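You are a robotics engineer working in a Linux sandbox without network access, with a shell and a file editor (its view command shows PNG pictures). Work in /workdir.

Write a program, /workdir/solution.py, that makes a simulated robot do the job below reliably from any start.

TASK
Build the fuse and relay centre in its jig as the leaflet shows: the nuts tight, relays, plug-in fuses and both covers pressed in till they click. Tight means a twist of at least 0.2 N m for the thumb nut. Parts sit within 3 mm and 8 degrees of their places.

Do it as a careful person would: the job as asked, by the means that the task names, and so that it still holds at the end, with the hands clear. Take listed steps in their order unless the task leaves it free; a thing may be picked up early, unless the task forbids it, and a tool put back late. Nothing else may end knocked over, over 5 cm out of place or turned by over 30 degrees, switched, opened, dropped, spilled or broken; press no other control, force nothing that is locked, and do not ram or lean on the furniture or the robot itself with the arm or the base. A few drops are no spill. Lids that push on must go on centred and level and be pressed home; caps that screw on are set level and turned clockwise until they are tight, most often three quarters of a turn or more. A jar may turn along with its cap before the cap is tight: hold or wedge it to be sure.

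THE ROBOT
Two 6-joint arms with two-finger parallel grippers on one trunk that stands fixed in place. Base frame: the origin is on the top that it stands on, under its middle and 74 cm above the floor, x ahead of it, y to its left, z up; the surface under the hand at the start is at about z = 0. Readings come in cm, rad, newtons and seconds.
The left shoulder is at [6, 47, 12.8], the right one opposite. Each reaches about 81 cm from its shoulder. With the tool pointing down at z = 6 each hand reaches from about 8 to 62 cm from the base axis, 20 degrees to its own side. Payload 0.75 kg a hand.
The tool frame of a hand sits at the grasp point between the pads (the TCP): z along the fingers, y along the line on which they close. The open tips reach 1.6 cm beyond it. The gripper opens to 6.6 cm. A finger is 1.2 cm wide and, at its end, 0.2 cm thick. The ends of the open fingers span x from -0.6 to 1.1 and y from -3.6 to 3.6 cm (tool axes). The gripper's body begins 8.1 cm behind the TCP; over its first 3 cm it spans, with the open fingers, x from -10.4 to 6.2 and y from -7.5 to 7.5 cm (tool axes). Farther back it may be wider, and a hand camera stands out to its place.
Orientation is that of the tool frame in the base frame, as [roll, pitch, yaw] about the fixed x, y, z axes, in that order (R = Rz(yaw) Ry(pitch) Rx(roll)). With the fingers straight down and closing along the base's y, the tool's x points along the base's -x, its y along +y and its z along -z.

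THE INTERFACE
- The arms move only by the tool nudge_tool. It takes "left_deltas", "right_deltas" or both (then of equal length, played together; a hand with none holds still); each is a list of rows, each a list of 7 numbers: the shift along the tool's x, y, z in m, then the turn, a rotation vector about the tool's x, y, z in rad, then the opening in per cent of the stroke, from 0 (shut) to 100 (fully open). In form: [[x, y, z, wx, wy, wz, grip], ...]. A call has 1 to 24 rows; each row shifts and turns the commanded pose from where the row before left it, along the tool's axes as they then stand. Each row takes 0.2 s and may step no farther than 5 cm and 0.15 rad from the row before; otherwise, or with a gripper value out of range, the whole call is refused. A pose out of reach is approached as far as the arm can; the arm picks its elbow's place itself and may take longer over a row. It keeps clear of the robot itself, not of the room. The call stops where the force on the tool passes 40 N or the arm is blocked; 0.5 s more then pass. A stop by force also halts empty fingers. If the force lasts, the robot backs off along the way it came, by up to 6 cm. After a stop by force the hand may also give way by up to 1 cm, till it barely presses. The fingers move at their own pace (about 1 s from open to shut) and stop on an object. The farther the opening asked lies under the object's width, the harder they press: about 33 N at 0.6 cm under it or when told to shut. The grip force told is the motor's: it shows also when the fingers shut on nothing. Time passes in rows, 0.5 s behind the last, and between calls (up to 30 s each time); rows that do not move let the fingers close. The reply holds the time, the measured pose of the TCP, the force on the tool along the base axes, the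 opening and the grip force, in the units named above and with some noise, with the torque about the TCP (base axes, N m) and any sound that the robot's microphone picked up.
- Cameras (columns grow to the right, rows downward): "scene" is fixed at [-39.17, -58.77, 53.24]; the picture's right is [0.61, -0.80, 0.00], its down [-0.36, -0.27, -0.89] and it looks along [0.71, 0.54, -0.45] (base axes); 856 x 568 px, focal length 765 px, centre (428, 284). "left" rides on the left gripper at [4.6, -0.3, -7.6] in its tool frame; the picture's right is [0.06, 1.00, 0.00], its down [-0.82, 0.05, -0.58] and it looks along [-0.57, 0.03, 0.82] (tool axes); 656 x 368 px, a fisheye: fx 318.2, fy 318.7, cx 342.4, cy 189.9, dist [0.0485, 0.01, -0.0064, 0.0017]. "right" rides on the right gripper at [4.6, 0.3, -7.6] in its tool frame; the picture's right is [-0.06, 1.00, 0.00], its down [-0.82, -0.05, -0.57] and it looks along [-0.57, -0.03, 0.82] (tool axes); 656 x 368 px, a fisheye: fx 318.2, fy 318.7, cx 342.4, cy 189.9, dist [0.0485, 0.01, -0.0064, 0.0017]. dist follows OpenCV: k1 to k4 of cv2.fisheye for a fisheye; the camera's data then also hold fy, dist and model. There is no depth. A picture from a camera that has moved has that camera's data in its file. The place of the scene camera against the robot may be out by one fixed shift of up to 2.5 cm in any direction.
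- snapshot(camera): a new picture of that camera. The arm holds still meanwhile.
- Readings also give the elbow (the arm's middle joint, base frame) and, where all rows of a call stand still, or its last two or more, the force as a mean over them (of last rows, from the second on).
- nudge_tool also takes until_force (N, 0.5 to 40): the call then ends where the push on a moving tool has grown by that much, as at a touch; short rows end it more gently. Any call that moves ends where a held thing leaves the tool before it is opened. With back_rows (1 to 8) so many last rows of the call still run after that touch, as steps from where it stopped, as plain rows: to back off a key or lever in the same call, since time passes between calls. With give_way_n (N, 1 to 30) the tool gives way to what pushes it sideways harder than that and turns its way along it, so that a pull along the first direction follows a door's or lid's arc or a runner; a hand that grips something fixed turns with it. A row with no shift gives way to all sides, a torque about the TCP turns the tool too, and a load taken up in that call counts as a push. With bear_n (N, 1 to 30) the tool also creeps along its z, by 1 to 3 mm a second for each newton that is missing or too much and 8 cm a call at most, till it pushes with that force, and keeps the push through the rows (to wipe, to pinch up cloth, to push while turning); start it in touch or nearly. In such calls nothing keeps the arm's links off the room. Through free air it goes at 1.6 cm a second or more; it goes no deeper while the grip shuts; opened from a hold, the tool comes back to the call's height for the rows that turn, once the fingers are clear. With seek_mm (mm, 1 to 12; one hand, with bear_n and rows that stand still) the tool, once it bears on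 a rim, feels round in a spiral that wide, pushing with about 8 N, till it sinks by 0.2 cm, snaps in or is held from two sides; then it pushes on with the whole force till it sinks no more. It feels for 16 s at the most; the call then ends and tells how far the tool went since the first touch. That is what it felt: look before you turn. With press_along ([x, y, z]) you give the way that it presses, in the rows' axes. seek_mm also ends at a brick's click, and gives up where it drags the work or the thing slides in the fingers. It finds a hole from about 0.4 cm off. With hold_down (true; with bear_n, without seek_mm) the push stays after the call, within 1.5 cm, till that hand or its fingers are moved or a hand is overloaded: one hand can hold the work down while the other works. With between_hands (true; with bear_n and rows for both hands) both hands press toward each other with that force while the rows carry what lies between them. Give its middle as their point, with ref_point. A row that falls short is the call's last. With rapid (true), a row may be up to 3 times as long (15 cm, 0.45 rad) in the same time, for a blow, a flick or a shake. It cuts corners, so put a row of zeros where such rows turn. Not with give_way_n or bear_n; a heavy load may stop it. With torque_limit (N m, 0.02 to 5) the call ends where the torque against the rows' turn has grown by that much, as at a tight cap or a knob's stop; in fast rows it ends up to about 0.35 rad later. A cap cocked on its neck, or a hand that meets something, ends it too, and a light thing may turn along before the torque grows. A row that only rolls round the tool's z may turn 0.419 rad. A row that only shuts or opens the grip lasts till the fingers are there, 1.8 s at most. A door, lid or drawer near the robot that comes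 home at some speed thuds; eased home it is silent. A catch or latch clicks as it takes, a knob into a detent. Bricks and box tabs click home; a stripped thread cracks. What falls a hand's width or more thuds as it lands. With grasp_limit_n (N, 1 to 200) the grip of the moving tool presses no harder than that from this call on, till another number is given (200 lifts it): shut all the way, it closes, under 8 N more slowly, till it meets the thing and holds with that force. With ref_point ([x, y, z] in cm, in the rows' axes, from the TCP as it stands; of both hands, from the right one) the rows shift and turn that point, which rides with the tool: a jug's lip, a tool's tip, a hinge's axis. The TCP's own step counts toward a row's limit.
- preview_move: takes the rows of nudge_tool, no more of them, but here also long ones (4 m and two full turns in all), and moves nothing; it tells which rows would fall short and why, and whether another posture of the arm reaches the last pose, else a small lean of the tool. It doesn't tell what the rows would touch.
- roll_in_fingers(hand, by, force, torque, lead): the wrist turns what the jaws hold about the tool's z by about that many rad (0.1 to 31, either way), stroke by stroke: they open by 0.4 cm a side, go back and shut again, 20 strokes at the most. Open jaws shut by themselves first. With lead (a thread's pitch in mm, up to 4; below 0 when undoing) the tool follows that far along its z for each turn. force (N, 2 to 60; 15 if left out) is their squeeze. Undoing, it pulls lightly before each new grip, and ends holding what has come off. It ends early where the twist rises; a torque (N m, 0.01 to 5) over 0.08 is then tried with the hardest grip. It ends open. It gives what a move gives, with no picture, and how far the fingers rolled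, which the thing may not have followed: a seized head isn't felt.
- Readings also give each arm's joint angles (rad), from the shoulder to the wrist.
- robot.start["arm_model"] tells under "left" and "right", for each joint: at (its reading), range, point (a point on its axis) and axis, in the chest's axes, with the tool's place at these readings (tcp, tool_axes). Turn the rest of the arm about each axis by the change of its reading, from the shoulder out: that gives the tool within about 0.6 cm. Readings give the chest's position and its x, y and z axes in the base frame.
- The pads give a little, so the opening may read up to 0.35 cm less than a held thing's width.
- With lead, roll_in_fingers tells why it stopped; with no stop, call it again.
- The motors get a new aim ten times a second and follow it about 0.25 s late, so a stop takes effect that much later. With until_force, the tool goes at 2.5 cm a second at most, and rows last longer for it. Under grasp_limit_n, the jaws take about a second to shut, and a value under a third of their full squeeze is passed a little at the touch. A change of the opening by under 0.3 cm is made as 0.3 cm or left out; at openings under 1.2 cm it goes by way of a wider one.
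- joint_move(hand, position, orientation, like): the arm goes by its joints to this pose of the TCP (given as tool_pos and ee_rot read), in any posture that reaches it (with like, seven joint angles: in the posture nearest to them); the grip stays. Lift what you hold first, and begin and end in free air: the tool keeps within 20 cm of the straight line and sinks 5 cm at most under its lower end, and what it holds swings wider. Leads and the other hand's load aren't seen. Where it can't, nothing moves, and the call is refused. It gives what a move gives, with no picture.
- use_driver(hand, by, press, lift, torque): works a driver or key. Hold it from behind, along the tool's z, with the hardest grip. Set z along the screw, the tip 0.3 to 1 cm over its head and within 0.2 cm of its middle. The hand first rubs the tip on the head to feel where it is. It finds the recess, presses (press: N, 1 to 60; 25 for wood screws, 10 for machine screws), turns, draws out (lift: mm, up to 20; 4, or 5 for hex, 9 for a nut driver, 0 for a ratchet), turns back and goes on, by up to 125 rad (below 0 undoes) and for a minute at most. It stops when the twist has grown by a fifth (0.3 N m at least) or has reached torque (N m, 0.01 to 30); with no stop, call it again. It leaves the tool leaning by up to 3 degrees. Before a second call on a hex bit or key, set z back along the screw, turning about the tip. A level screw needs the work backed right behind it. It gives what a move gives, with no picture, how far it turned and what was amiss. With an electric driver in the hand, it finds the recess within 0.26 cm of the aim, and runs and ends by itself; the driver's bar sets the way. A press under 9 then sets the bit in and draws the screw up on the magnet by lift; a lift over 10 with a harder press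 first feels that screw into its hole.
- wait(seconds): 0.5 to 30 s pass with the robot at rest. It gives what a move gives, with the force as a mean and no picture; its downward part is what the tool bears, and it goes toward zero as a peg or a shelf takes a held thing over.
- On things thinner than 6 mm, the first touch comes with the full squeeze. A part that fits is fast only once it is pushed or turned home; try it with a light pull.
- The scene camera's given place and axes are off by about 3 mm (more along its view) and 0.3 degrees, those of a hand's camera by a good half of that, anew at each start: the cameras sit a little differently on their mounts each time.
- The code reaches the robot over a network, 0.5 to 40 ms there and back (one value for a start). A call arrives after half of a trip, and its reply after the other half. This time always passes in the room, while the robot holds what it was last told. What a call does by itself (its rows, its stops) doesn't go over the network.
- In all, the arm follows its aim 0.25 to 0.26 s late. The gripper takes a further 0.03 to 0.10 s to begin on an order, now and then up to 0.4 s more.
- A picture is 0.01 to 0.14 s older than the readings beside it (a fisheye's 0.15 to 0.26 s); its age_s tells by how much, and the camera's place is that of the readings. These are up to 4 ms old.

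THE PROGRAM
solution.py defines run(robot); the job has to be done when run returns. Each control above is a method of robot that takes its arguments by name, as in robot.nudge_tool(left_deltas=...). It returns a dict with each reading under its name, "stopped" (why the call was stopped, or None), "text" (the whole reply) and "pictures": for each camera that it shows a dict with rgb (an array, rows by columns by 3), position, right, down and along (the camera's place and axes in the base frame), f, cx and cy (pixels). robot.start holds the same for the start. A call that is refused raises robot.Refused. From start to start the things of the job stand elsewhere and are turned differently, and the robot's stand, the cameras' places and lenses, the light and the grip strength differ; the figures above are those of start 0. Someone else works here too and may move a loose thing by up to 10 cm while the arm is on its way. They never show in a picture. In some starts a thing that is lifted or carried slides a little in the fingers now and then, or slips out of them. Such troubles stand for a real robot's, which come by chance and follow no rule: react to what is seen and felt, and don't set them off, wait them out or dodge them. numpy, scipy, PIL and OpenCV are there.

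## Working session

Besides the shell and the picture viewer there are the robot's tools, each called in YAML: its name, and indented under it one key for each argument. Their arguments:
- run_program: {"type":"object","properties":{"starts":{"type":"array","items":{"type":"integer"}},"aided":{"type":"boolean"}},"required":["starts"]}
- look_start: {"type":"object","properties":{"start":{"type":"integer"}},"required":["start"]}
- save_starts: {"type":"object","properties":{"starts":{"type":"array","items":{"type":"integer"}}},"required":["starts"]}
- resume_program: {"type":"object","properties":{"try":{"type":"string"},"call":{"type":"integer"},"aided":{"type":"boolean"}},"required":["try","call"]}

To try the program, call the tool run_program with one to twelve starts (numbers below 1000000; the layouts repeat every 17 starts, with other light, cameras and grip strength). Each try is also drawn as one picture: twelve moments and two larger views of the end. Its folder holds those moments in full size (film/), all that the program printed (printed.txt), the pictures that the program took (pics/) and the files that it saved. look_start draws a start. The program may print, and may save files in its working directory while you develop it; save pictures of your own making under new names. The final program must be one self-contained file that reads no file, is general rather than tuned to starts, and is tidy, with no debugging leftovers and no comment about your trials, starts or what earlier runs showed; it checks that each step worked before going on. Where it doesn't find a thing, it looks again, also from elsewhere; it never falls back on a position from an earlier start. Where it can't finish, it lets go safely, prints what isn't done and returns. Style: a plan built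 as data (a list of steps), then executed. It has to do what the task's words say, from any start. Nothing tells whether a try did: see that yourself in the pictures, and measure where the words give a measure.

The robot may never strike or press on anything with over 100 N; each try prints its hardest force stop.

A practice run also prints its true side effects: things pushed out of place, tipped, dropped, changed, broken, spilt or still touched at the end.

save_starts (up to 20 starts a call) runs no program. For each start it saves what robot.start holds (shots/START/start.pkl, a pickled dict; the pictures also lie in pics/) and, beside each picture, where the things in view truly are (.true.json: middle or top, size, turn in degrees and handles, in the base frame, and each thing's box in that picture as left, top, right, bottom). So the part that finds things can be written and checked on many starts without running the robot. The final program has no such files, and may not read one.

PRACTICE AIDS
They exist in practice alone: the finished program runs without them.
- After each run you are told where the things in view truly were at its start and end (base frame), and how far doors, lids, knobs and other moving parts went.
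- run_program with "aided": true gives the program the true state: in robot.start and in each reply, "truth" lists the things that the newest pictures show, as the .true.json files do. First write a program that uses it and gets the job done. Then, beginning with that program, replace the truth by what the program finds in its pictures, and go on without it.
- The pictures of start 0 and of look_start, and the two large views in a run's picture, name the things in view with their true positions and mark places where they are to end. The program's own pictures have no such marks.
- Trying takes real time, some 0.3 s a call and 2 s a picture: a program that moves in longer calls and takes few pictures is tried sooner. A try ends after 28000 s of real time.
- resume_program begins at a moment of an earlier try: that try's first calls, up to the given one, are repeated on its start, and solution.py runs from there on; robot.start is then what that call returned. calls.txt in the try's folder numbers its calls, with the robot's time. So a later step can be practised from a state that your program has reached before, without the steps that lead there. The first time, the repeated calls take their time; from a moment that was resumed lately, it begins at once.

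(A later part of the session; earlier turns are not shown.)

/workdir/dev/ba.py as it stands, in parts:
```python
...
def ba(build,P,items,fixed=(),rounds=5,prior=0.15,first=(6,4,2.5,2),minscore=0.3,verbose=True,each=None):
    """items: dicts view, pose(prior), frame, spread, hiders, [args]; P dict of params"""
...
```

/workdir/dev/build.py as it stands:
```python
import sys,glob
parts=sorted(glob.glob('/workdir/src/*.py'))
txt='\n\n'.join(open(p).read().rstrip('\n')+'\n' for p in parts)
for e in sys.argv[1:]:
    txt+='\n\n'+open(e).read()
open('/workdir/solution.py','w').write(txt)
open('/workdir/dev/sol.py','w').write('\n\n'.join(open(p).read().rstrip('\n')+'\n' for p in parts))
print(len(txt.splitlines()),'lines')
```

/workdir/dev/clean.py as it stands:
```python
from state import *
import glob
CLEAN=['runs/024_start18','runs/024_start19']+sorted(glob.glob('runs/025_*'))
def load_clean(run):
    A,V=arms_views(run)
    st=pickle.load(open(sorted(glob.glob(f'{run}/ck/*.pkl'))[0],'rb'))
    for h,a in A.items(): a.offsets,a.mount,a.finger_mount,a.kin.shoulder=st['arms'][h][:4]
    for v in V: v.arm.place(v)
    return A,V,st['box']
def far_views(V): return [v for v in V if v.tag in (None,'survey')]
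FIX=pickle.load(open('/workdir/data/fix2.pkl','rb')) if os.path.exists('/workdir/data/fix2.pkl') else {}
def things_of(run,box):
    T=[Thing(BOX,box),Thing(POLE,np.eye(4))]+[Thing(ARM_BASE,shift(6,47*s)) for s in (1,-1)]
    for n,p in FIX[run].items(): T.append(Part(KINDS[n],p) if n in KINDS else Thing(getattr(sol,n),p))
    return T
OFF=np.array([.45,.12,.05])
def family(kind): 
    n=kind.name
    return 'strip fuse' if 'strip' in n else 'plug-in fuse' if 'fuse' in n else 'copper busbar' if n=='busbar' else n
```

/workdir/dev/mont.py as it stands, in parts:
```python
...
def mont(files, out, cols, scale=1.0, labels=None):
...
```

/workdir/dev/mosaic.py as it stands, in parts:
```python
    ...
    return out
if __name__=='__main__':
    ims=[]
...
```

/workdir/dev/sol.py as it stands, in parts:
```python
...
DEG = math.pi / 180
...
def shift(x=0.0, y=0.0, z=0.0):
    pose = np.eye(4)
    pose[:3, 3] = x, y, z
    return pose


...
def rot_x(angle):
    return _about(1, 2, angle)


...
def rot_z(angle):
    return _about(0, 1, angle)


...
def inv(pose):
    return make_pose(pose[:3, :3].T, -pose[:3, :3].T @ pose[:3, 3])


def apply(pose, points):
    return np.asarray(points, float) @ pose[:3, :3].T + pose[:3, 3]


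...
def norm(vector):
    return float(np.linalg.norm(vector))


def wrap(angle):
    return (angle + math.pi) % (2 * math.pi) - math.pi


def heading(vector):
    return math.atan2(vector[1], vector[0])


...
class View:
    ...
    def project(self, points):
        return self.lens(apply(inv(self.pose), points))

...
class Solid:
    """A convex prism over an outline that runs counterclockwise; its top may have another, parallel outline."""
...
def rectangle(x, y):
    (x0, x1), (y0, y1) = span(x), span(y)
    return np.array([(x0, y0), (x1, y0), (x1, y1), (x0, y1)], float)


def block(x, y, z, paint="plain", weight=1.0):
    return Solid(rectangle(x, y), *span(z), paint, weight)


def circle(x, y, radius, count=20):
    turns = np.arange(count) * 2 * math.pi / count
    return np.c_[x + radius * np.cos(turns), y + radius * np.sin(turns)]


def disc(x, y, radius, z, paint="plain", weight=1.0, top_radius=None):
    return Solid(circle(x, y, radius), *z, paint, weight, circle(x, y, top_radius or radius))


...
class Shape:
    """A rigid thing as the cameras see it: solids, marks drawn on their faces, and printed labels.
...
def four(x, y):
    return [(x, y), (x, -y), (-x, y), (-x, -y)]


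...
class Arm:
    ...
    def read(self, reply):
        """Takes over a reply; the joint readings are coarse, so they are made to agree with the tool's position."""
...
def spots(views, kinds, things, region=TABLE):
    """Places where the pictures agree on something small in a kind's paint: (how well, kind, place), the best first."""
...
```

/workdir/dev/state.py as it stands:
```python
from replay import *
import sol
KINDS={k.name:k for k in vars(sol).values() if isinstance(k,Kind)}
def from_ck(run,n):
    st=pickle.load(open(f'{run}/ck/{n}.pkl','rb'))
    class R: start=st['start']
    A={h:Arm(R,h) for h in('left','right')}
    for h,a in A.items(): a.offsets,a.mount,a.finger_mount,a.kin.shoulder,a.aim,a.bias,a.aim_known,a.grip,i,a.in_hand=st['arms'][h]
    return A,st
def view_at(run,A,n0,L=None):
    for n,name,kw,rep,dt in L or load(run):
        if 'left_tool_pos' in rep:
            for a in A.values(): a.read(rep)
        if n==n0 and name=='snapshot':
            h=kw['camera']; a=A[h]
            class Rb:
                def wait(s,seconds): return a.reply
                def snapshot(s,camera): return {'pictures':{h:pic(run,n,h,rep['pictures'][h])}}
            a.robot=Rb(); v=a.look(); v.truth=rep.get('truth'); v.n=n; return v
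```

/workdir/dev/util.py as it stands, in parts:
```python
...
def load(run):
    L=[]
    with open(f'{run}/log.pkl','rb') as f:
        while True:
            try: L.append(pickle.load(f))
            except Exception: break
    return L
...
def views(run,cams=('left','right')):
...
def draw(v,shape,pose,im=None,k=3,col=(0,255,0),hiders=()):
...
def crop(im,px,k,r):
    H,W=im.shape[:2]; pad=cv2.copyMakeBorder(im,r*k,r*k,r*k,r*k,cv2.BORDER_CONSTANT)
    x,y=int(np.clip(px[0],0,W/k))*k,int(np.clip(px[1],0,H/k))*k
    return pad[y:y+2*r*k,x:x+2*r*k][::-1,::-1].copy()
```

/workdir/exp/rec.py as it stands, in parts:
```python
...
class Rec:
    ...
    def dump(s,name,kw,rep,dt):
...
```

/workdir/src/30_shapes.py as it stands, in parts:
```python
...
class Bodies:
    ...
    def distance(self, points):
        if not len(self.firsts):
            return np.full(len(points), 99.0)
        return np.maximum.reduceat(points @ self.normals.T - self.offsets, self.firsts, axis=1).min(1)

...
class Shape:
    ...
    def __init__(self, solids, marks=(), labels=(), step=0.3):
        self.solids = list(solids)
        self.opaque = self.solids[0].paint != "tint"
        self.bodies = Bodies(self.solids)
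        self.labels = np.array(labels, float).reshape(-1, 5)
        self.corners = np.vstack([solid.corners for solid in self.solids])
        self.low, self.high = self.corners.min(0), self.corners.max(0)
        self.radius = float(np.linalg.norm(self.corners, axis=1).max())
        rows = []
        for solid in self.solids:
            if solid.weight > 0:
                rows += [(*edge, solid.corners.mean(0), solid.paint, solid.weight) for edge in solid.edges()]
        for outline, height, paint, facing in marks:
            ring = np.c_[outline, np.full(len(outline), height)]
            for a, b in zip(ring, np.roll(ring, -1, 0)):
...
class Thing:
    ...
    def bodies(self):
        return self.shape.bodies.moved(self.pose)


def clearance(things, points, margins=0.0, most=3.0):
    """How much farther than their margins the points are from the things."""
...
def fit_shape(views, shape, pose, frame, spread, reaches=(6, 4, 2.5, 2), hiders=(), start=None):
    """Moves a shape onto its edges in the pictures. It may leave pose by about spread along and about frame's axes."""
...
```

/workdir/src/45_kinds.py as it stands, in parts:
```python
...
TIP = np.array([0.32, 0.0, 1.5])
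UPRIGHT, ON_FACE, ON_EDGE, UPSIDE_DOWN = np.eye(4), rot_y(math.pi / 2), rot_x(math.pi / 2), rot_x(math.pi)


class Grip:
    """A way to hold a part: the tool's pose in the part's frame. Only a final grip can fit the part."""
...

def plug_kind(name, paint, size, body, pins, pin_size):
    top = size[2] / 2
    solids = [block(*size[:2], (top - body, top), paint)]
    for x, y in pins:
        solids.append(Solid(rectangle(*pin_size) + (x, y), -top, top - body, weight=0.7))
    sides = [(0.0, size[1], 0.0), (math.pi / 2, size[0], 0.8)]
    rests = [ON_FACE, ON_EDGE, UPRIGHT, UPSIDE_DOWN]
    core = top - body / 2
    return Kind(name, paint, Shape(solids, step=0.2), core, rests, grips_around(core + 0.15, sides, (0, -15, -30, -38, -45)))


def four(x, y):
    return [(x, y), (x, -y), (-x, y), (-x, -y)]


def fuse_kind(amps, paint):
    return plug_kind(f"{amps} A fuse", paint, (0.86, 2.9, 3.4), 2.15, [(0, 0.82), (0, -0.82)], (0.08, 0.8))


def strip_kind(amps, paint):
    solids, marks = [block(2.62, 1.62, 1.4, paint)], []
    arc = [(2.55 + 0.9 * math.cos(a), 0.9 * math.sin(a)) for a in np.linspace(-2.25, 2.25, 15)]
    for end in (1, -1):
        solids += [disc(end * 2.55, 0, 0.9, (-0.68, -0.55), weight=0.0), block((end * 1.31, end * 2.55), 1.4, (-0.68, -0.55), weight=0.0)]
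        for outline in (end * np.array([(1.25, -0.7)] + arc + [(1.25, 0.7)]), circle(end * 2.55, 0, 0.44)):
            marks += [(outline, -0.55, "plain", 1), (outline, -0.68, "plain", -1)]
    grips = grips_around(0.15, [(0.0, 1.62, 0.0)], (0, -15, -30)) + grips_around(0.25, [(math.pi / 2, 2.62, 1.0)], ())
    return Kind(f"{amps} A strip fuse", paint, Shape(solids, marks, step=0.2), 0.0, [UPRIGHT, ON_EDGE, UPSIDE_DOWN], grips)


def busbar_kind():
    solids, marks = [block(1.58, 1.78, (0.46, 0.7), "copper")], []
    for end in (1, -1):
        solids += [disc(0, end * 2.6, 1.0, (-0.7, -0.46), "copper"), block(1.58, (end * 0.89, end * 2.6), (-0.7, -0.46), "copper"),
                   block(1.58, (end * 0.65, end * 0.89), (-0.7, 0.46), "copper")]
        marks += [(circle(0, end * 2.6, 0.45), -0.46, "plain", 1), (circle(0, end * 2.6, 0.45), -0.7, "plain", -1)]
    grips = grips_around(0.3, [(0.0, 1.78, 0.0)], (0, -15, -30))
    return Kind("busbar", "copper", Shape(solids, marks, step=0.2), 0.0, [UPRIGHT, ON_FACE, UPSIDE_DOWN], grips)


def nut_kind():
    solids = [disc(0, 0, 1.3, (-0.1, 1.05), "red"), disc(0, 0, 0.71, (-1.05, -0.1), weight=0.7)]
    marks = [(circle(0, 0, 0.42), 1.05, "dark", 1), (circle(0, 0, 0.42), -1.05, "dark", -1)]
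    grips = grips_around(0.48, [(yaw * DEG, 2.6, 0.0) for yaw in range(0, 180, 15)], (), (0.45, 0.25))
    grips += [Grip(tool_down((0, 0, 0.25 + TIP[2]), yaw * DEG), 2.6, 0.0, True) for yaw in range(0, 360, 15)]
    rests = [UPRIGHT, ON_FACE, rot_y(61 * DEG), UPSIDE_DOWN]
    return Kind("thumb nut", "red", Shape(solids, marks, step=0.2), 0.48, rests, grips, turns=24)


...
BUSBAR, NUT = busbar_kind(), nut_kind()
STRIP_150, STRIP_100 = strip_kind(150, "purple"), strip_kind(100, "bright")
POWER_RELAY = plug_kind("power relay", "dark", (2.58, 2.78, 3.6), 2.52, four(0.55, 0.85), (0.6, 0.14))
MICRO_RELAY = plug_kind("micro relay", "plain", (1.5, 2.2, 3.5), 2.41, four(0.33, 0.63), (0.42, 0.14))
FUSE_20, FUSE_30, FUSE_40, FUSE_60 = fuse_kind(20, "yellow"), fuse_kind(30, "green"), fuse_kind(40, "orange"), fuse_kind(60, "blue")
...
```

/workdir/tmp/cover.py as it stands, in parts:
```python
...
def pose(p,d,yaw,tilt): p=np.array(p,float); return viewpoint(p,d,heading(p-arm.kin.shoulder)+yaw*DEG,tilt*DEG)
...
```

```bash
cd /workdir; export OMP_NUM_THREADS=1 OPENBLAS_NUM_THREADS=1; cat > src/65_recognise.py <<'EOF'
# ---------------------------------------------------------------- telling how a part lies

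LEVEL, LEANING = (0.5, 0.5, 0.4, 0.01, 0.01, 0.2), (0.4, 0.4, 0.4, 0.2, 0.2, 0.2)


def reaches_for(views, point, lengths):
    """Lengths at a point, as numbers of pixels."""
    scale = np.mean([view.focal[0] / norm(view.pose[:3, 3] - point) for view in views])
    return [max(2.0, round(2 * length * scale) / 2) for length in lengths]


def refit(views, kind, pose, hiders, spread=LEANING, lengths=(0.35, 0.2, 0.12, 0.08)):
    core = apply(pose, kind.core)
    return fit_shape(views, kind.shape, pose, shift(*core), spread, reaches_for(views, core, lengths), hiders)


def turn_between(kind, a, b):
    """The angle between two poses of a part, but for the turns that leave it the same."""
    traces = [np.trace(a[:3, :3].T @ b[:3, :3] @ turn[:3, :3]) for turn in kind.turns]
    return math.acos(float(np.clip((max(traces) - 1) / 2, -1, 1)))


def lean(kind, pose):
    """How far a part leans from the nearest way to lie on a level top."""
    ups = np.array([rest[2, :3] * sign for rest in kind.rests for sign in ((1, 1, 1), (-1, -1, 1))])
    up = pose[2, :3] if len(kind.turns) <= 2 else np.array([math.hypot(*pose[2, :2]), 0.0, pose[2, 2]])
    return math.acos(min(1.0, float(np.max(ups @ up))))


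def oddness(kind, pose, things):
    """How far a part would have to reach into things, or to hover, to lie like this."""
    points = apply(pose, kind.points)
    if pose[2, 2] > 0.9 and any(norm(apply(inv(thing.pose), pose[:3, 3])[:2] - hole) < 0.6 for thing in things for hole in thing.shape.holes):
        return 0.0
    beside, below = clearance(things, points), float(points[:, 2].min())
    odd = max(0.0, -min(beside, below) - 0.15) + max(0.0, min(beside, below) - 0.25)
    return odd + (min(0.5, max(0.0, beside - 0.35)) if lean(kind, pose) > 8 * DEG else 0.0)


def recognise(views, kind, core, things):
    """The best fits of a kind of part about a place, the best first."""
    things = [thing for thing in things if thing.bodies.distance(core[None])[0] < 12]
    hiders = [thing.bodies for thing in things if thing.shape.opaque]

    def judged(fit):
        fit.worth = fit.seen * (fit.score - 0.15) * math.exp(-0.5 * min(1.0, oddness(kind, fit.pose, things)))
        return fit

    def refined(poses, spread, count):
        rough = [judged(refit(views[:2], kind, pose, hiders, spread, (0.5, 0.25))) for pose in poses]
        chosen = []
        for fit in sorted(rough, key=lambda fit: -fit.worth):
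            if len(chosen) < count and not any(turn_between(kind, fit.pose, other) < 15 * DEG for other in chosen):
                chosen.append(fit.pose)
        return [judged(refit(views, kind, pose, hiders)) for pose in chosen]

    fits = refined([shift(*core) @ rot_z(yaw * DEG) @ rest @ shift(*-kind.core) for rest in kind.rests
                    for yaw in np.arange(0, 360 / len(kind.turns) if abs(rest[2, 2]) > 0.99 else 360, 20)], LEVEL, 6)
    for _ in range(3):
        best = max(fits, key=lambda fit: fit.worth)
        middle = shift(*apply(best.pose, kind.core))
        tipped = [middle @ rot_z(yaw * DEG) @ rot_x(0.4) @ rot_z(-yaw * DEG) @ inv(middle) @ best.pose for yaw in range(0, 360, 60)]
        turned = [best.pose @ shift(*kind.core) @ turn @ shift(*-kind.core) for turn in QUARTER_TURNS]
        fits += refined(tipped + turned, LEANING, 5)
        if max(fit.worth for fit in fits) < 1.03 * best.worth:
            break
    return sorted(fits, key=lambda fit: -fit.worth)
EOF
python3 - <<'EOF'
p='/workdir/src/30_shapes.py'; s=open(p).read()
s=s.replace("""        self.labels = np.array(labels, float).reshape(-1, 5)
""","""        self.labels = np.array(labels, float).reshape(-1, 5)
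        self.holes = [outline.mean(0) for outline, _, paint, _ in marks if paint == "dark" and len(outline) == 4]
""")
open(p,'w').write(s)
p='/workdir/src/45_kinds.py'; s=open(p).read()
s=s.replace("""rot_x(math.pi / 2), rot_x(math.pi)
""","""rot_x(math.pi / 2), rot_x(math.pi)
QUARTER_TURNS = [rest @ rot_z(yaw) for yaw in (0.0, math.pi / 2)
                 for rest in (UPRIGHT, UPSIDE_DOWN, ON_FACE, ON_FACE.T, ON_EDGE, ON_EDGE.T)]
""")
open(p,'w').write(s)
EOF
python3 dev/build.py; cat > dev/mkclose.py <<'EOF'
# builds data/close.pkl: cases of (run, kind name, views, start core, truth)
from clean import *
K=[BUSBAR,STRIP_150,STRIP_100,NUT,POWER_RELAY,MICRO_RELAY,FUSE_20,FUSE_30,FUSE_40,FUSE_60]
for run in CLEAN:
    A,V,box=load_clean(run); F=far_views(V); things=things_of(run,box); SS=spots(F,K,things); cases=[]
    groups={}
    for v in V:
        if isinstance(v.tag,tuple): groups.setdefault(v.tag[1:3],[]).append(v)
    for (name,c),W in groups.items():
        P=np.array(c)+OFF
        ts=[[t for t in v.truth if t['name']==name and norm(np.array(t['centre'])-c)<.3] for v in W]
        if not ts[-1] and not ts[0]: continue
        if any(t['name']==name and norm(np.array(t['centre'])-c)>3 and not any(norm(np.array(t['centre'])-np.array(g[1]))<.3 for g in groups) for t in W[-1].truth if 'centre' in t) and not ts[-1]: continue
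        near=[s for s in SS if family(s[1])==name and norm((s[2]-P)[:2])<1.8]
        if not near: print('not spotted',run,name,c); continue
        cases.append(dict(kind=near[0][1].name,ns=[v.n for v in W],core=near[0][2],truth=(ts[-1] or ts[0])[0]))
    pickle.dump(cases,open(f'/workdir/data/close_{run[-2:]}.pkl','wb')); print(run,len(cases))
EOF
cd /workdir; PYTHONPATH=dev python3 dev/mkclose.py
cat > dev/evrec.py <<'EOF'
import sys,time; sys.path.insert(0,'/workdir/dev')
from clean import *
def one(run,nv=3,names=None):
    A,V,box=load_clean(run); things=things_of(run,box); VN={v.n:v for v in V}; out=[]
    C=pickle.load(open(f'/workdir/data/close_{run[-2:]}.pkl','rb'))
    for i,c in enumerate(C):
        k=KINDS[c['kind']]
        if names and not any(n in k.name for n in names): continue
        W=[VN[n] for n in c['ns']][:nv]; t=time.time()
        fits=recognise(W,k,c['core'],things); b=fits[0]
        rival=[f for f in fits if turn_between(k,f.pose,b.pose)>30*DEG]
        out.append(dict(run=run,i=i,kind=k.name,pose=b.pose,score=b.score,worth=b.worth,rival=rival[0].worth/b.worth if rival else 0,truth=c['truth'],ns=c['ns'],dt=time.time()-t,odd=oddness(k,b.pose,things),
           err=b.pose[:3,3]-c['truth']['centre'],tilt=math.acos(np.clip(b.pose[2,2],-1,1))/DEG))
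    return out
def report(R):
    bad=0
    for run in CLEAN:
        r=[x for x in R if x['run']==run]
        if not r: continue
        off=np.median([x['err'] for x in r],0) if len(r)>4 else OFF
        for x in r:
            x['e']=x['err']-off; x['bad']=norm(x['e'])>.45 or abs(x['tilt']-x['truth']['tilt'])>10
    for k in sorted({x['kind'] for x in R}):
        r=[x for x in R if x['kind']==k]; g=[x for x in r if not x['bad']]
        print('%-17s n=%2d bad=%d score %s rival %s err %s tilt %.1f dt %.1f'%(k,len(r),len(r)-len(g),np.percentile([x['score'] for x in g],[0,50]).round(2),np.percentile([x['rival'] for x in g],[50,100]).round(2),np.sqrt(np.mean([x['e']**2 for x in g],0)).round(2),np.sqrt(np.mean([(x['tilt']-x['truth']['tilt'])**2 for x in g])),np.mean([x['dt'] for x in r])))
    for x in R:
        if x['bad']: print('  BAD',x['run'][-2:],x['i'],x['kind'],x['truth']['centre'],'tilt %.0f/%d'%(x['tilt'],x['truth']['tilt']),x['e'].round(1),'score %.2f rival %.2f odd %.2f'%(x['score'],x['rival'],x['odd']))
if __name__=='__main__':
    from multiprocessing import Pool
    nv=int(sys.argv[1]); names=sys.argv[2:]
    with Pool(2) as p: R=sum(p.starmap(one,[(r,nv,names) for r in CLEAN],1),[])
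    report(R); pickle.dump(R,open('/workdir/tmp/rec.pkl','wb'))
EOF
time python3 dev/evrec.py 3
```

```text
1602 linesTraceback (most recent call last):
  File "/workdir/dev/mkclose.py", line 2, in <module>
    from clean import *
  File "/workdir/dev/clean.py", line 1, in <module>
    from state import *
  File "/workdir/dev/state.py", line 1, in <module>
    from replay import *
  File "/workdir/dev/replay.py", line 2, in <module>
    from util import *; from sol import *
    ^^^^^^^^^^^^^^^^^^
  File "/workdir/dev/util.py", line 1, in <module>
    import pickle,sys,os,cv2,numpy as np
ModuleNotFoundError: No module named 'cv2'
multiprocessing.pool.RemoteTraceback: 
"""
Traceback (most recent call last):
  File "/workdir/dev/evrec.py", line 5, in one
    C=pickle.load(open(f'/workdir/data/close_{run[-2:]}.pkl','rb'))
                  ~~~~^^^^^^^^^^^^^^^^^^^^^^^^^^^^^^^^^^^^^^^^^^^^
FileNotFoundError: [Errno 2] No such file or directory: '/workdir/data/close_18.pkl'
"""

The above exception was the direct cause of the following exception:

Traceback (most recent call last):
  File "/workdir/dev/evrec.py", line 31, in <module>
    with Pool(2) as p: R=sum(p.starmap(one,[(r,nv,names) for r in CLEAN],1),[])
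                             ~~~~~~~~~^^^^^^^^^^^^^^^^^^^^^^^^^^^^^^^^^^^^^
FileNotFoundError: [Errno 2] No such file or directory: '/workdir/data/close_18.pkl'

real	0m12.796s
user	0m21.658s
sys	0m1.166s
```

```bash
cd /workdir; export OMP_NUM_THREADS=1 OPENBLAS_NUM_THREADS=1; python3 dev/mkclose.py | tr '\n' ';'; time python3 dev/evrec.py 3
```

```text
runs/024_start18 14;runs/024_start19 15;runs/025_start20 16;runs/025_start21 13;runs/025_start22 15;runs/025_start23 16;runs/025_start24 1;runs/025_start26 16;runs/025_start27 7;runs/025_start28 15;runs/025_start29 16;runs/025_start30 13;100 A strip fuse  n= 9 bad=3 score [0.4  0.47] rival [0.68 0.93] err [0.15 0.09 0.2 ] tilt 3.9 dt 0.9
150 A strip fuse  n=11 bad=2 score [0.36 0.42] rival [0.71 0.95] err [0.23 0.09 0.18] tilt 2.6 dt 0.9
20 A fuse         n=20 bad=2 score [0.49 0.63] rival [0.71 0.91] err [0.15 0.15 0.07] tilt 1.5 dt 0.9
30 A fuse         n=19 bad=2 score [0.49 0.59] rival [0.7 0.8] err [0.12 0.11 0.09] tilt 1.1 dt 0.9
40 A fuse         n=10 bad=0 score [0.52 0.65] rival [0.74 0.85] err [0.23 0.15 0.07] tilt 1.4 dt 0.8
60 A fuse         n=10 bad=0 score [0.52 0.64] rival [0.68 0.74] err [0.16 0.15 0.07] tilt 1.1 dt 0.8
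busbar            n=10 bad=2 score [0.41 0.49] rival [0.23 0.34] err [0.21 0.09 0.14] tilt 0.9 dt 1.5
micro relay       n=18 bad=0 score [0.34 0.42] rival [0.74 0.83] err [0.14 0.13 0.08] tilt 3.6 dt 1.2
power relay       n=19 bad=2 score [0.41 0.56] rival [0.88 0.94] err [0.16 0.13 0.09] tilt 2.0 dt 1.2
thumb nut         n=31 bad=5 score [0.5 0.7] rival [0.48 0.75] err [0.2  0.15 0.09] tilt 2.9 dt 0.7
  BAD 18 2 150 A strip fuse [20.1, 32.0, 1.5] tilt 6/0 [0.6 0.  0.1] score 0.51 rival 0.70 odd 0.09
  BAD 18 4 100 A strip fuse [31.4, 40.5, 0.7] tilt 1/0 [ 0.7 -0.   0.4] score 0.51 rival 0.78 odd 0.16
  BAD 20 5 100 A strip fuse [44.3, 35.3, 0.8] tilt 5/6 [-0.1  0.3  0.4] score 0.51 rival 0.73 odd 0.00
  BAD 21 0 100 A strip fuse [13.7, 31.0, 0.7] tilt 1/0 [-0.7 -0.4  0.3] score 0.45 rival 0.77 odd 0.02
  BAD 21 1 thumb nut [21.8, 29.3, 1.9] tilt 3/0 [-0.8 -0.1 -0.1] score 0.62 rival 0.53 odd 0.00
  BAD 21 2 thumb nut [55.5, 18.2, 1.1] tilt 2/0 [-0.4  0.6 -0.2] score 0.89 rival 0.60 odd 0.10
  BAD 21 3 busbar [20.2, 40.6, 0.7] tilt 0/0 [-0.9 -0.1 -0.1] score 0.52 rival 0.21 odd 0.00
  BAD 21 4 150 A strip fuse [45.9, 33.9, 0.7] tilt 0/0 [-0.9  0.6 -0.1] score 0.47 rival 0.64 odd 0.06
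  BAD 21 5 20 A fuse [26.9, -54.7, 0.5] tilt 88/90 [0.7 0.1 0. ] score 0.69 rival 0.73 odd 0.00
  BAD 22 3 busbar [48.2, 30.6, 0.7] tilt 0/0 [ 0.3 -0.3  0.1] score 0.46 rival 0.35 odd 0.00
  BAD 22 4 thumb nut [20.1, 50.7, 1.1] tilt 1/0 [ 0.6  0.  -0.1] score 0.59 rival 0.60 odd 0.00
  BAD 22 5 30 A fuse [46.9, -39.8, 0.5] tilt 90/90 [-0.9 -0.4  0. ] score 0.61 rival 0.73 odd 0.00
  BAD 22 6 power relay [23.5, -39.7, 1.3] tilt 95/90 [-1.   0.2 -0. ] score 0.49 rival 0.83 odd 0.00
  BAD 22 10 30 A fuse [20.6, -15.3, 0.5] tilt 90/90 [-0.5  0.1 -0.1] score 0.49 rival 0.64 odd 0.00
  BAD 22 11 20 A fuse [15.6, -25.4, 0.5] tilt 89/90 [-0.7  0.3 -0.1] score 0.58 rival 0.71 odd 0.00
  BAD 23 15 power relay [2.5, -25.8, 1.3] tilt 89/90 [-0.   0.7  0. ] score 0.59 rival 0.99 odd 0.00
  BAD 24 0 thumb nut [9.7, 33.4, 1.1] tilt 6/0 [-0.5 -0.9 -0. ] score 0.72 rival 0.57 odd 0.00
  BAD 28 4 thumb nut [27.4, 42.2, 1.1] tilt 8/0 [ 0.4  0.  -0.3] score 0.46 rival 0.59 odd 0.11
real	1m27.599s
user	2m50.016s
sys	0m0.551s
```

```bash
cd /workdir; export OMP_NUM_THREADS=1 OPENBLAS_NUM_THREADS=1; cat > tmp/r1.py <<'EOF'
import sys; sys.path.insert(0,'/workdir/dev')
from clean import *
R=pickle.load(open('tmp/rec.pkl','rb'))
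for kn in ('power relay','micro relay','20 A fuse'):
  print(kn)
  for x in R:
    if x['kind']==kn:
        P=x['pose']; t=x['truth']
        print(x['run'][-2:],x['i'],'tilt',t['tilt'],'h',round(t['foot_top_z'][1],1),'up',P[2,:3].round(1),[round(wrap(heading(P[:,k])-t['yaw']*DEG)/DEG) for k in range(3)],'%.2f'%x['rival'],end=' | ' if x['i']%2 else '\n')
EOF
python3 tmp/r1.py
```

```text
power relay
18 8 tilt 112 h 3.7 up [-0.9 -0.  -0.3] [179, 89, -1] 0.79
19 9 tilt 102 h 3.6 up [-1.   0.2 -0.2] [-180, 124, 36] 0.88 | 19 14 tilt 90 h 2.6 up [-1.   0.1 -0.1] [-28, -90, -180] 0.88
20 13 tilt 90 h 2.6 up [-1. -0. -0.] [45, -90, 180] 0.91 | 20 14 tilt 90 h 2.6 up [-1.  0. -0.] [-11, -91, 179] 0.94
21 6 tilt 90 h 2.6 up [-1.  0. -0.] [-45, -90, -180] 0.86
21 9 tilt 90 h 2.6 up [-1.  0. -0.] [-3, -88, -178] 0.92 | 22 6 tilt 90 h 2.6 up [-1.   0.  -0.1] [-18, -92, 178] 0.83
22 14 tilt 90 h 2.6 up [-1. -0.  0.] [160, -92, 178] 0.89
23 7 tilt 90 h 2.6 up [-1. -0.  0.] [177, -90, -180] 0.88 | 23 15 tilt 90 h 2.6 up [-1. -0.  0.] [-39, 90, 0] 0.99 | 26 6 tilt 90 h 2.6 up [-1.  -0.1 -0. ] [82, -91, 179] 0.89
26 12 tilt 90 h 3.3 up [-0.9  0.3 -0.1] [-171, 178, 89] 0.74
28 10 tilt 91 h 2.6 up [-1.  0.  0.] [7, 89, -1] 0.78
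28 12 tilt 66 h 3.4 up [-0.9 -0.   0.4] [179, -90, 180] 0.88
29 7 tilt 90 h 2.6 up [-1.   0.1  0. ] [-104, -89, -179] 0.83 | 29 14 tilt 90 h 2.6 up [-1.  0.  0.] [-171, -90, 180] 0.82
30 6 tilt 90 h 2.6 up [-1. -0.  0.] [124, -90, 180] 0.83
30 7 tilt 2 h 4.6 up [-0.  0.  1.] [179, -91, 164] 0.52 | micro relay
18 9 tilt 65 h 2.5 up [-0.9 -0.   0.4] [179, -88, -178] 0.83 | 18 12 tilt 90 h 1.5 up [-1.  0. -0.] [-43, -91, 179] 0.76
19 7 tilt 90 h 1.5 up [-1.  0.  0.] [-150, -90, -180] 0.83 | 19 12 tilt 90 h 1.5 up [-1. -0.  0.] [-180, -89, -179] 0.71
20 6 tilt 90 h 1.5 up [-1.  -0.   0.1] [157, -90, -180] 0.73
20 15 tilt 90 h 1.5 up [-1.  -0.  -0.1] [10, -90, -180] 0.77 | 21 11 tilt 90 h 1.5 up [-1.  -0.  -0.1] [14, -89, -179] 0.74 | 22 9 tilt 90 h 1.5 up [-1.   0.  -0.1] [-9, -91, 179] 0.73 | 22 12 tilt 90 h 1.5 up [-1.  0.  0.] [-175, -92, 178] 0.67
23 9 tilt 90 h 1.5 up [-1. -0. -0.] [40, -89, -179] 0.71 | 23 12 tilt 90 h 1.5 up [-1. -0.  0.] [156, -89, -179] 0.71
26 9 tilt 98 h 2.0 up [-1.  0. -0.] [131, 89, -1] 0.67 | 26 10 tilt 90 h 1.5 up [-1.  -0.1  0.1] [140, -89, -179] 0.83
28 6 tilt 90 h 1.5 up [-1.   0.  -0.1] [-15, -91, 179] 0.74
28 14 tilt 90 h 1.5 up [-1.  0. -0.] [-34, -91, 179] 0.82
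29 11 tilt 90 h 1.5 up [-1.  0. -0.] [-15, -91, 179] 0.77 | 29 12 tilt 90 h 1.5 up [ 1.   0.1 -0. ] [-109, 91, -179] 0.74
30 12 tilt 90 h 1.5 up [-1.  -0.1 -0. ] [74, -90, 180] 0.73
20 A fuse
18 7 tilt 90 h 2.0 up [-0.9 -0.4  0. ] [-178, -1, -91] 0.76 | 18 13 tilt 90 h 0.9 up [-1. -0. -0.] [29, -90, 180] 0.71 | 19 8 tilt 9 h 3.4 up [-0.1 -0.   1. ] [179, -91, -174] 0.91
19 13 tilt 90 h 0.9 up [-1. -0.  0.] [170, -89, -179] 0.69 | 20 9 tilt 90 h 0.9 up [-1. -0. -0.] [39, -90, 180] 0.71 | 20 12 tilt 90 h 0.9 up [-1. -0.  0.] [161, -90, -180] 0.74
21 5 tilt 90 h 0.9 up [-1. -0.  0.] [177, -89, -179] 0.73 | 21 12 tilt 90 h 0.9 up [-1.  0. -0.] [-9, -89, -179] 0.64
22 11 tilt 90 h 0.9 up [-1. -0.  0.] [165, -91, 179] 0.71 | 22 13 tilt 90 h 0.9 up [-1. -0.  0.] [114, -91, 179] 0.70 | 23 10 tilt 90 h 0.9 up [-1.  0. -0.] [-58, -88, -178] 0.67
23 14 tilt 90 h 0.9 up [-1.  0.  0.] [-156, -89, -179] 0.69
26 7 tilt 90 h 0.9 up [-1. -0. -0.] [69, -90, 180] 0.76 | 26 11 tilt 90 h 1.7 up [-1. -0.  0.] [-169, -73, -163] 0.76 | 27 6 tilt 90 h 0.9 up [-1.  -0.   0.1] [171, -90, -180] 0.81
28 9 tilt 90 h 0.9 up [-1.  0. -0.] [-2, -90, -180] 0.66 | 28 13 tilt 90 h 0.9 up [-1.  0. -0.] [-64, -90, 180] 0.70 | 29 8 tilt 90 h 0.9 up [-1.  0. -0.] [124, 123, 33] 0.73
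29 13 tilt 90 h 0.9 up [-1. -0. -0.] [82, -90, -180] 0.74 | 30 5 tilt 90 h 0.9 up [-1.  0.  0.] [-163, -91, 179] 0.70 | 
```

```bash
cd /workdir; export OMP_NUM_THREADS=1 OPENBLAS_NUM_THREADS=1; cat > dev/showrec.py <<'EOF'
import sys; sys.path.insert(0,'/workdir/dev')
from clean import *
R=pickle.load(open('tmp/rec.pkl','rb')); ims=[]; L=[]; cache={}
for a in sys.argv[1:]:
    r,i=a.split('/'); x=[x for x in R if x['run'].endswith(r) and x['i']==int(i)][0]
    if r not in cache: cache={r:load_clean(x['run'])}
    A,V,box=cache[r]; k=KINDS[x['kind']]
    for v in V:
        if v.n in x['ns']:
            rad=int(k.shape.radius*19+12); im=crop(draw(v,k.shape,x['pose'],k=3),v.project(x['pose'][:3,3]),3,rad); ims.append(cv2.resize(im,(280,280),interpolation=cv2.INTER_AREA)); L.append(a)
mont(ims,'tmp/m.png',6,1,L)
EOF
python3 dev/showrec.py 23/15 20/14 21/9 26/12 18/4 20/5 19/8 18/9
```

```text
(no output)
```

View /workdir/tmp/m.png

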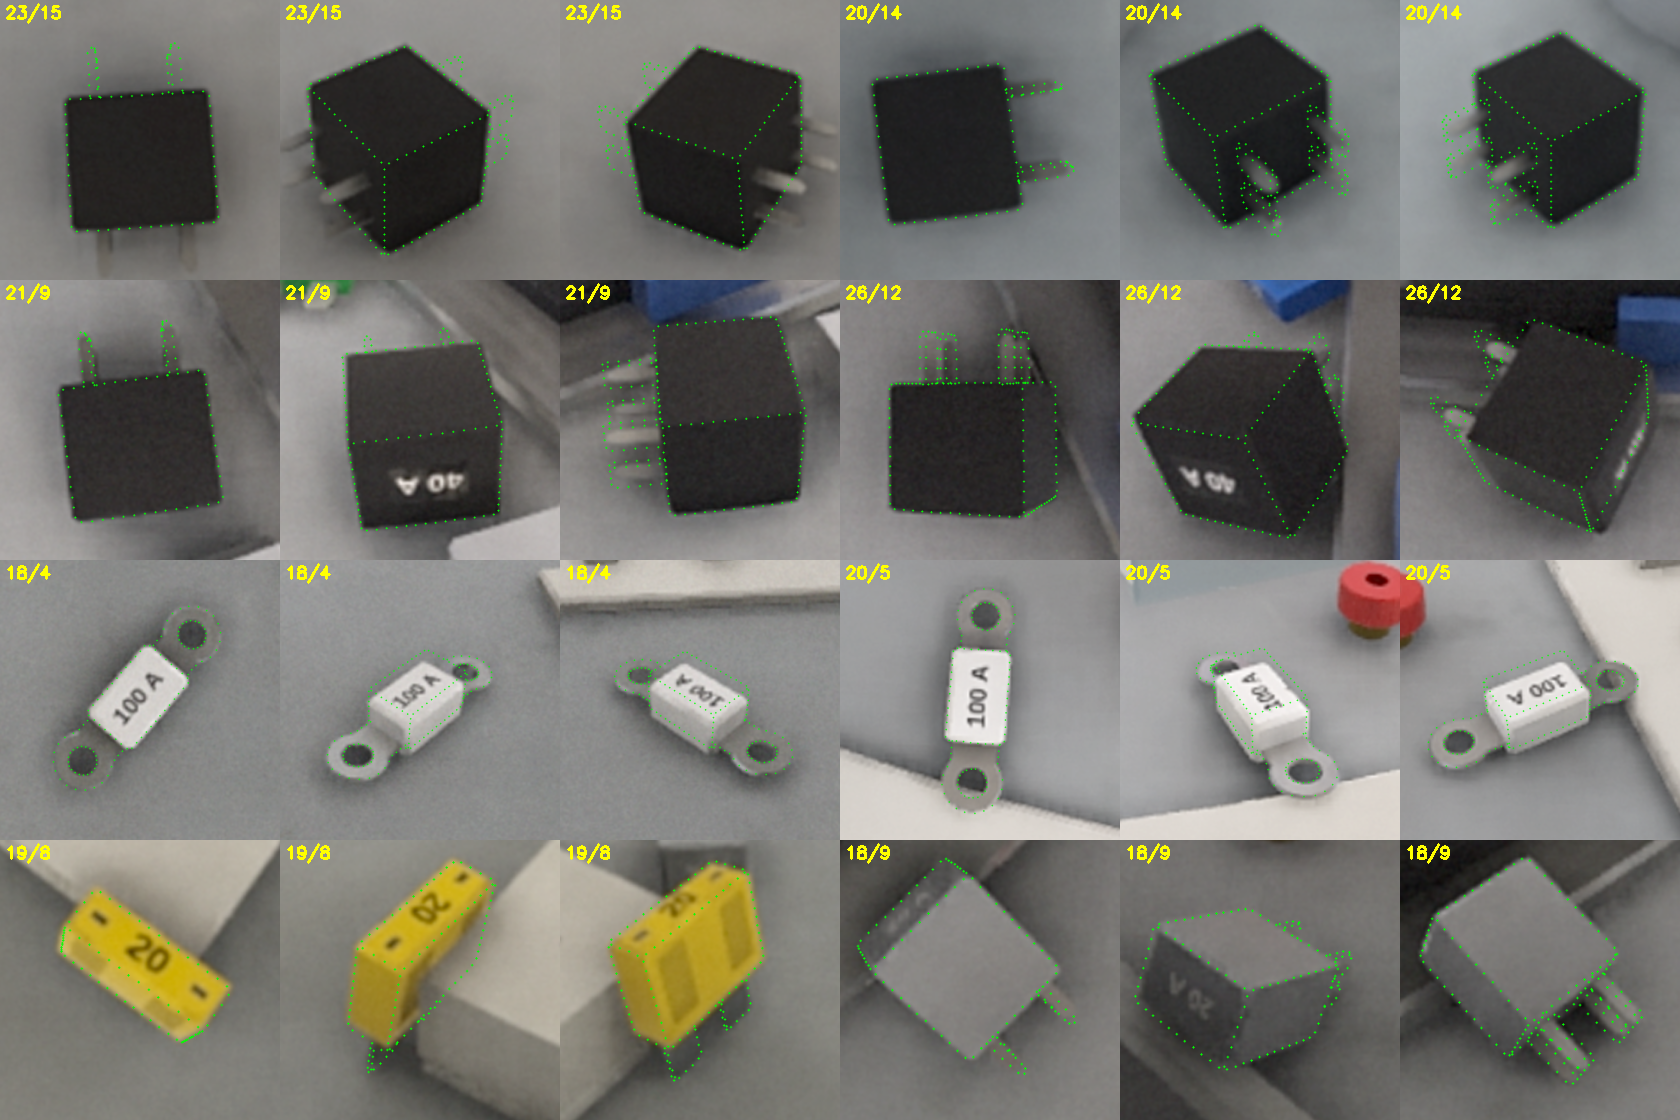

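```bash
cd /workdir; export OMP_NUM_THREADS=1 OPENBLAS_NUM_THREADS=1; cat > tmp/b1.py <<'EOF'
import sys; sys.path.insert(0,'/workdir/dev')
from clean import *
from ba import ba
R=pickle.load(open('tmp/rec.pkl','rb'))
class O:
    def __init__(s,p): s.__dict__=p
VN={}
want=sys.argv[1:]
for run in CLEAN:
    A,V,box=load_clean(run); ns={n for x in R if x['run']==run and any(w in x['kind'] for w in want) for n in x['ns']}
    th=things_of(run,box)
    for v in V:
        if v.n in ns: VN[run,v.n]=(v,[t.bodies for t in th[:1]+th[4:6]]); v.arm=v.rep=None
def relay(paint):
    def build(p):
        a=O(p); S=[block(a.x,a.y,(a.z0,a.z1),paint)]
        for x,y in four(a.px,a.py): S.append(Solid(circle(x,y,a.r,10),a.pz,a.z0,weight=1.0))
        return Shape(S,step=0.2037)
    return build
def fuse(p,paint):
    a=O(p); S=[block(a.x,a.y,(a.z0,a.z1),paint)]
    for y in (a.py,-a.py): S.append(Solid(rectangle(.08,a.w)+(0,y),a.pz,a.z0,weight=1.0))
    return Shape(S,step=0.2037)
def strip(p,paint):
    a=O(p); solids,marks=[block(a.x,a.y,(a.z0,a.z1),paint)],[]
    arc=[(a.d+a.R*math.cos(t),a.R*math.sin(t)) for t in np.linspace(-2.25,2.25,15)]
    for end in (1,-1):
        solids+=[disc(end*a.d,0,a.R,(a.t-.12,a.t),weight=0.),block((end*1.31,end*a.d),a.w,(a.t-.12,a.t),weight=0.)]
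        for o in (end*np.array([(1.25,-a.w/2)]+arc+[(1.25,a.w/2)]),circle(end*a.d,0,a.r)): marks+=[(o,a.t,'plain',1)]
    return Shape(solids,marks,step=0.2037)
def nut(p):
    a=O(p); return Shape([disc(0,0,a.R,(a.z0,a.z1),'red'),disc(0,0,a.r,(a.zb,a.z0),weight=.7)],[(circle(0,0,a.h),a.z1,'dark',1)],step=.2037)
def bus(p):
    a=O(p); solids,marks=[block(a.w,2*a.l,(a.h-a.t,a.h),'copper')],[]
    for end in (1,-1):
        solids+=[disc(0,end*a.d,a.R,(-.7,-.7+a.t),'copper'),block(a.w,(end*a.l,end*a.d),(-.7,-.7+a.t),'copper'),block(a.w,(end*(a.l-a.t),end*a.l),(-.7,a.h-a.t),'copper')]
        marks+=[(circle(0,end*a.d,a.r),-.7+a.t,'plain',1)]
    return Shape(solids,marks,step=.2037)
M={'power':(relay('dark'),dict(x=2.58,y=2.78,z0=-.72,z1=1.8,px=.55,py=.85,r=.15,pz=-1.8),('z1',)),
   'micro':(relay('plain'),dict(x=1.5,y=2.2,z0=-.66,z1=1.75,px=.33,py=.63,r=.15,pz=-1.75),('z1',)),
   '0 A fuse':(fuse,dict(x=.86,y=2.9,z0=-.45,z1=1.7,py=.82,w=.8,pz=-1.7),('z1',)),
   'strip':(strip,dict(x=2.62,y=1.62,z0=-.7,z1=.7,d=2.55,R=.9,t=-.24,w=1.4,r=.44),('z1',)),
   'nut':(nut,dict(R=1.3,r=.71,z0=-.1,z1=1.05,zb=-1.05,h=.42),('z1',)),
   'busbar':(bus,dict(w=1.58,l=.89,h=.7,t=.24,d=2.6,R=1.,r=.45),())}
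for w in want:
    build,P,fixed=M[w]; items=[]
    for x in R:
        if w in x['kind'] and x['rival']<.97:
            args=(KINDS[x['kind']].paint,) if w in('strip','0 A fuse') else ()
            W=[VN[x['run'],n] for n in x['ns']]; T=x['pose']
            T=fit_shape([v for v,h in W],build(P,*args),T,T,LEANING,(8,5,3,2),W[0][1]).pose
            for v,h in W: items.append(dict(view=v,pose=T,frame=T,spread=[.07,.07,.07,.015,.015,.015],hiders=h,args=args))
    print(w,len(items)); ba(build,P,items,fixed,rounds=5,prior=.15,first=(4,3,2),verbose=False); print(np.percentile([i['f'].score for i in items],[10,50,90]))
EOF
(python3 tmp/b1.py power micro strip > tmp/o1.txt &  python3 tmp/b1.py '0 A fuse' nut busbar > tmp/o2.txt; wait); cat tmp/o1.txt tmp/o2.txt
```

```text
power 54
{'x': 2.57, 'y': 2.78, 'z0': -0.72, 'z1': 1.8, 'px': 0.5, 'py': 0.85, 'r': 0.14, 'pz': -1.69}
[0.57  0.702 0.798]
micro 54
{'x': 1.47, 'y': 2.21, 'z0': -0.69, 'z1': 1.75, 'px': 0.3, 'py': 0.68, 'r': 0.13, 'pz': -1.66}
[0.384 0.517 0.699]
strip 60
{'x': 2.64, 'y': 1.65, 'z0': -0.46, 'z1': 0.7, 'd': 2.54, 'R': 0.88, 't': -0.05, 'w': 1.37, 'r': 0.43}
[0.541 0.672 0.766]
0 A fuse 175
{'x': 0.82, 'y': 2.91, 'z0': -0.47, 'z1': 1.7, 'py': 0.82, 'w': 0.79, 'pz': -1.67}
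[0.619 0.707 0.789]
nut 93
{'R': 1.3, 'r': 0.77, 'z0': -0.09, 'z1': 1.05, 'zb': -0.98, 'h': 0.41}
[0.704 0.82  0.917]
busbar 30
{'w': 1.59, 'l': 0.89, 'h': 0.55, 't': 0.2, 'd': 2.6, 'R': 0.98, 'r': 0.44}
[0.55  0.629 0.693]
```

```bash
cd /workdir; export OMP_NUM_THREADS=1 OPENBLAS_NUM_THREADS=1; python3 - <<'EOF'
p='/workdir/src/45_kinds.py'; s=open(p).read()
s=s.replace('''def plug_kind(name, paint, size, body, pins, pin_size):
    top = size[2] / 2
    solids = [block(*size[:2], (top - body, top), paint)]
    for x, y in pins:
        solids.append(Solid(rectangle(*pin_size) + (x, y), -top, top - body, weight=0.7))
''','''def plug_kind(name, paint, size, body, pins):
    top = size[2] / 2
    solids = [block(*size[:2], (top - body, top), paint)] + [Solid(pin, 0.05 - top, top - body, weight=1.3) for pin in pins]
''')
s=s.replace('''def four(x, y):
    return [(x, y), (x, -y), (-x, y), (-x, -y)]
''','''def four_pins(x, y):
    return [circle(i * x, j * y, 0.14, 10) for i in (1, -1) for j in (1, -1)]
''')
s=s.replace('''(0.86, 2.9, 3.4), 2.15, [(0, 0.82), (0, -0.82)], (0.08, 0.8))''','''(0.83, 2.9, 3.4), 2.17, [rectangle(0.08, 0.8) + (0, y) for y in (0.82, -0.82)])''')
s=s.replace('(2.58, 2.78, 3.6), 2.52, four(0.55, 0.85), (0.6, 0.14))','(2.58, 2.78, 3.6), 2.52, four_pins(0.5, 0.85))')
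s=s.replace('(1.5, 2.2, 3.5), 2.41, four(0.33, 0.63), (0.42, 0.14))','(1.48, 2.2, 3.5), 2.43, four_pins(0.3, 0.68))')
s=s.replace('block(2.62, 1.62, 1.4, paint)','block(2.64, 1.65, 1.22, paint)').replace('(-0.68, -0.55)','(-0.32, -0.18)').replace('[(outline, -0.55, "plain", 1), (outline, -0.68, "plain", -1)]','[(outline, -0.18, "plain", 1), (outline, -0.32, "plain", -1)]')
s=s.replace('block(1.58, 1.78, (0.46, 0.7), "copper")','block(1.58, 1.78, (0.36, 0.57), "copper")').replace('(-0.7, -0.46)','(-0.7, -0.49)').replace('(end * 0.65, end * 0.89), (-0.7, 0.46)','(end * 0.68, end * 0.89), (-0.7, 0.36)').replace('0.45), -0.46, "plain"','0.45), -0.49, "plain"')
s=s.replace('disc(0, 0, 0.71, (-1.05, -0.1), weight=0.7)','disc(0, 0, 0.76, (-1.02, -0.1), weight=0.7)').replace('0.42), -1.05, "dark"','0.42), -1.02, "dark"')
open(p,'w').write(s)
p='/workdir/src/65_recognise.py'; s=open(p).read()
s=s.replace('''def recognise(views''','''def aligned(views, kind, pose, hiders):
    """The pictures, each shifted by the little that makes it agree with the others about a part."""
    shifted = [copy.copy(view) for view in views]
    for view in shifted:
        fit = refit([view], kind, pose, hiders, (0.12, 0.12, 0.03, 0.002, 0.002, 0.01), (0.25, 0.12))
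        view.pose = pose @ inv(fit.pose) @ view.pose
    return shifted


def recognise(views''')
s=s.replace('''        best = max(fits, key=lambda fit: fit.worth)
        middle''','''        best = max(fits, key=lambda fit: fit.worth)
        views = aligned(taken, kind, best.pose, hiders)
        best = judged(refit(views, kind, best.pose, hiders, lengths=(0.12, 0.08)))
        middle''')
s=s.replace('''        fits += refined(tipped + turned, LEANING, 5)
''','''        fits = [best] + refined(tipped + turned, LEANING, 5)
''')
s=s.replace('''def recognise(views, kind, core, things):
    """The best fits of a kind of part about a place, the best first."""
''','''def recognise(taken, kind, core, things):
    """The best fits of a kind of part about a place, the best first."""
    views = taken
''')
open(p,'w').write(s)
p='/workdir/dev/evrec.py'; s=open(p).read()
s=s.replace("x['bad']=norm(x['e'])>.45 or abs(x['tilt']-x['truth']['tilt'])>10","""t=x['truth']; dy=abs(wrap(heading(-x['pose'][:,2])-t['yaw']*DEG))/DEG
            x['bad']=norm(x['e'])>1.1 or abs(x['tilt']-t['tilt'])>10 or ('relay' in t['name'] or 'plug' in t['name']) and t['tilt']==90 and t['foot_top_z'][1]<2.7 and dy>170""")
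open(p,'w').write(s)
EOF
python3 dev/build.py; time python3 dev/evrec.py 3;  python3 dev/evrec.py 2
```

```text
1612 lines
100 A strip fuse  n= 9 bad=0 score [0.65 0.69] rival [0.5  0.61] err [0.37 0.17 0.05] tilt 1.5 dt 0.7
150 A strip fuse  n=11 bad=1 score [0.49 0.6 ] rival [0.61 0.94] err [0.31 0.09 0.14] tilt 1.6 dt 0.7
20 A fuse         n=20 bad=0 score [0.61 0.7 ] rival [0.54 0.92] err [0.26 0.15 0.07] tilt 0.5 dt 0.7
30 A fuse         n=19 bad=0 score [0.58 0.66] rival [0.51 0.61] err [0.25 0.14 0.09] tilt 0.8 dt 0.7
40 A fuse         n=10 bad=0 score [0.63 0.69] rival [0.54 0.66] err [0.23 0.14 0.08] tilt 0.9 dt 0.7
60 A fuse         n=10 bad=0 score [0.65 0.69] rival [0.5  0.61] err [0.15 0.15 0.06] tilt 0.9 dt 0.7
busbar            n=10 bad=0 score [0.49 0.6 ] rival [0.23 0.31] err [0.38 0.15 0.14] tilt 1.1 dt 1.2
micro relay       n=18 bad=1 score [0.4 0.5] rival [0.49 0.63] err [0.14 0.14 0.08] tilt 1.6 dt 0.9
power relay       n=19 bad=0 score [0.52 0.64] rival [0.69 0.81] err [0.26 0.14 0.09] tilt 1.4 dt 1.0
thumb nut         n=31 bad=0 score [0.74 0.83] rival [0.48 0.75] err [0.29 0.23 0.1 ] tilt 1.7 dt 0.6
  BAD 18 9 micro relay [39.5, -6.5, 1.1] tilt 25/65 [ 0.2 -0.  -0. ] score 0.36 rival 1.00 odd 0.69
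  BAD 21 4 150 A strip fuse [45.9, 33.9, 0.7] tilt 2/0 [-1.6  0.2  0. ] score 0.28 rival 0.71 odd 0.00
100 A strip fuse  n= 9 bad=0 score [0.65 0.67] rival [0.65 0.75] err [0.37 0.15 0.06] tilt 2.8 dt 0.6
150 A strip fuse  n=11 bad=1 score [0.54 0.63] rival [0.69 0.76] err [0.32 0.09 0.13] tilt 1.9 dt 0.6
20 A fuse         n=20 bad=1 score [0.65 0.7 ] rival [0.54 0.61] err [0.27 0.15 0.09] tilt 0.8 dt 0.6
30 A fuse         n=19 bad=0 score [0.59 0.69] rival [0.54 0.63] err [0.25 0.16 0.1 ] tilt 0.9 dt 0.7
40 A fuse         n=10 bad=0 score [0.61 0.71] rival [0.59 0.68] err [0.24 0.14 0.09] tilt 1.2 dt 0.6
60 A fuse         n=10 bad=0 score [0.66 0.69] rival [0.51 0.61] err [0.15 0.16 0.07] tilt 1.0 dt 0.6
busbar            n=10 bad=0 score [0.58 0.62] rival [0.27 0.38] err [0.38 0.15 0.17] tilt 1.0 dt 1.0
micro relay       n=18 bad=1 score [0.38 0.52] rival [0.5  0.64] err [0.14 0.15 0.12] tilt 2.7 dt 0.8
power relay       n=19 bad=0 score [0.59 0.66] rival [0.69 0.8 ] err [0.27 0.14 0.09] tilt 1.8 dt 0.9
thumb nut         n=31 bad=0 score [0.74 0.84] rival [0.51 0.75] err [0.28 0.23 0.11] tilt 2.3 dt 0.5
  BAD 18 9 micro relay [39.5, -6.5, 1.1] tilt 96/65 [ 0.3 -0.   1.4] score 0.30 rival 0.79 odd 0.00
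  BAD 19 8 20 A fuse [19.9, -35.2, 1.7] tilt 170/9 [0.  0.  1.3] score 0.50 rival 0.87 odd 0.00
  BAD 21 4 150 A strip fuse [45.9, 33.9, 0.7] tilt 10/0 [-1.6  0.3  0.1] score 0.30 rival 0.57 odd 0.18
real	1m12.919s
user	2m19.969s
sys	0m0.705s
```

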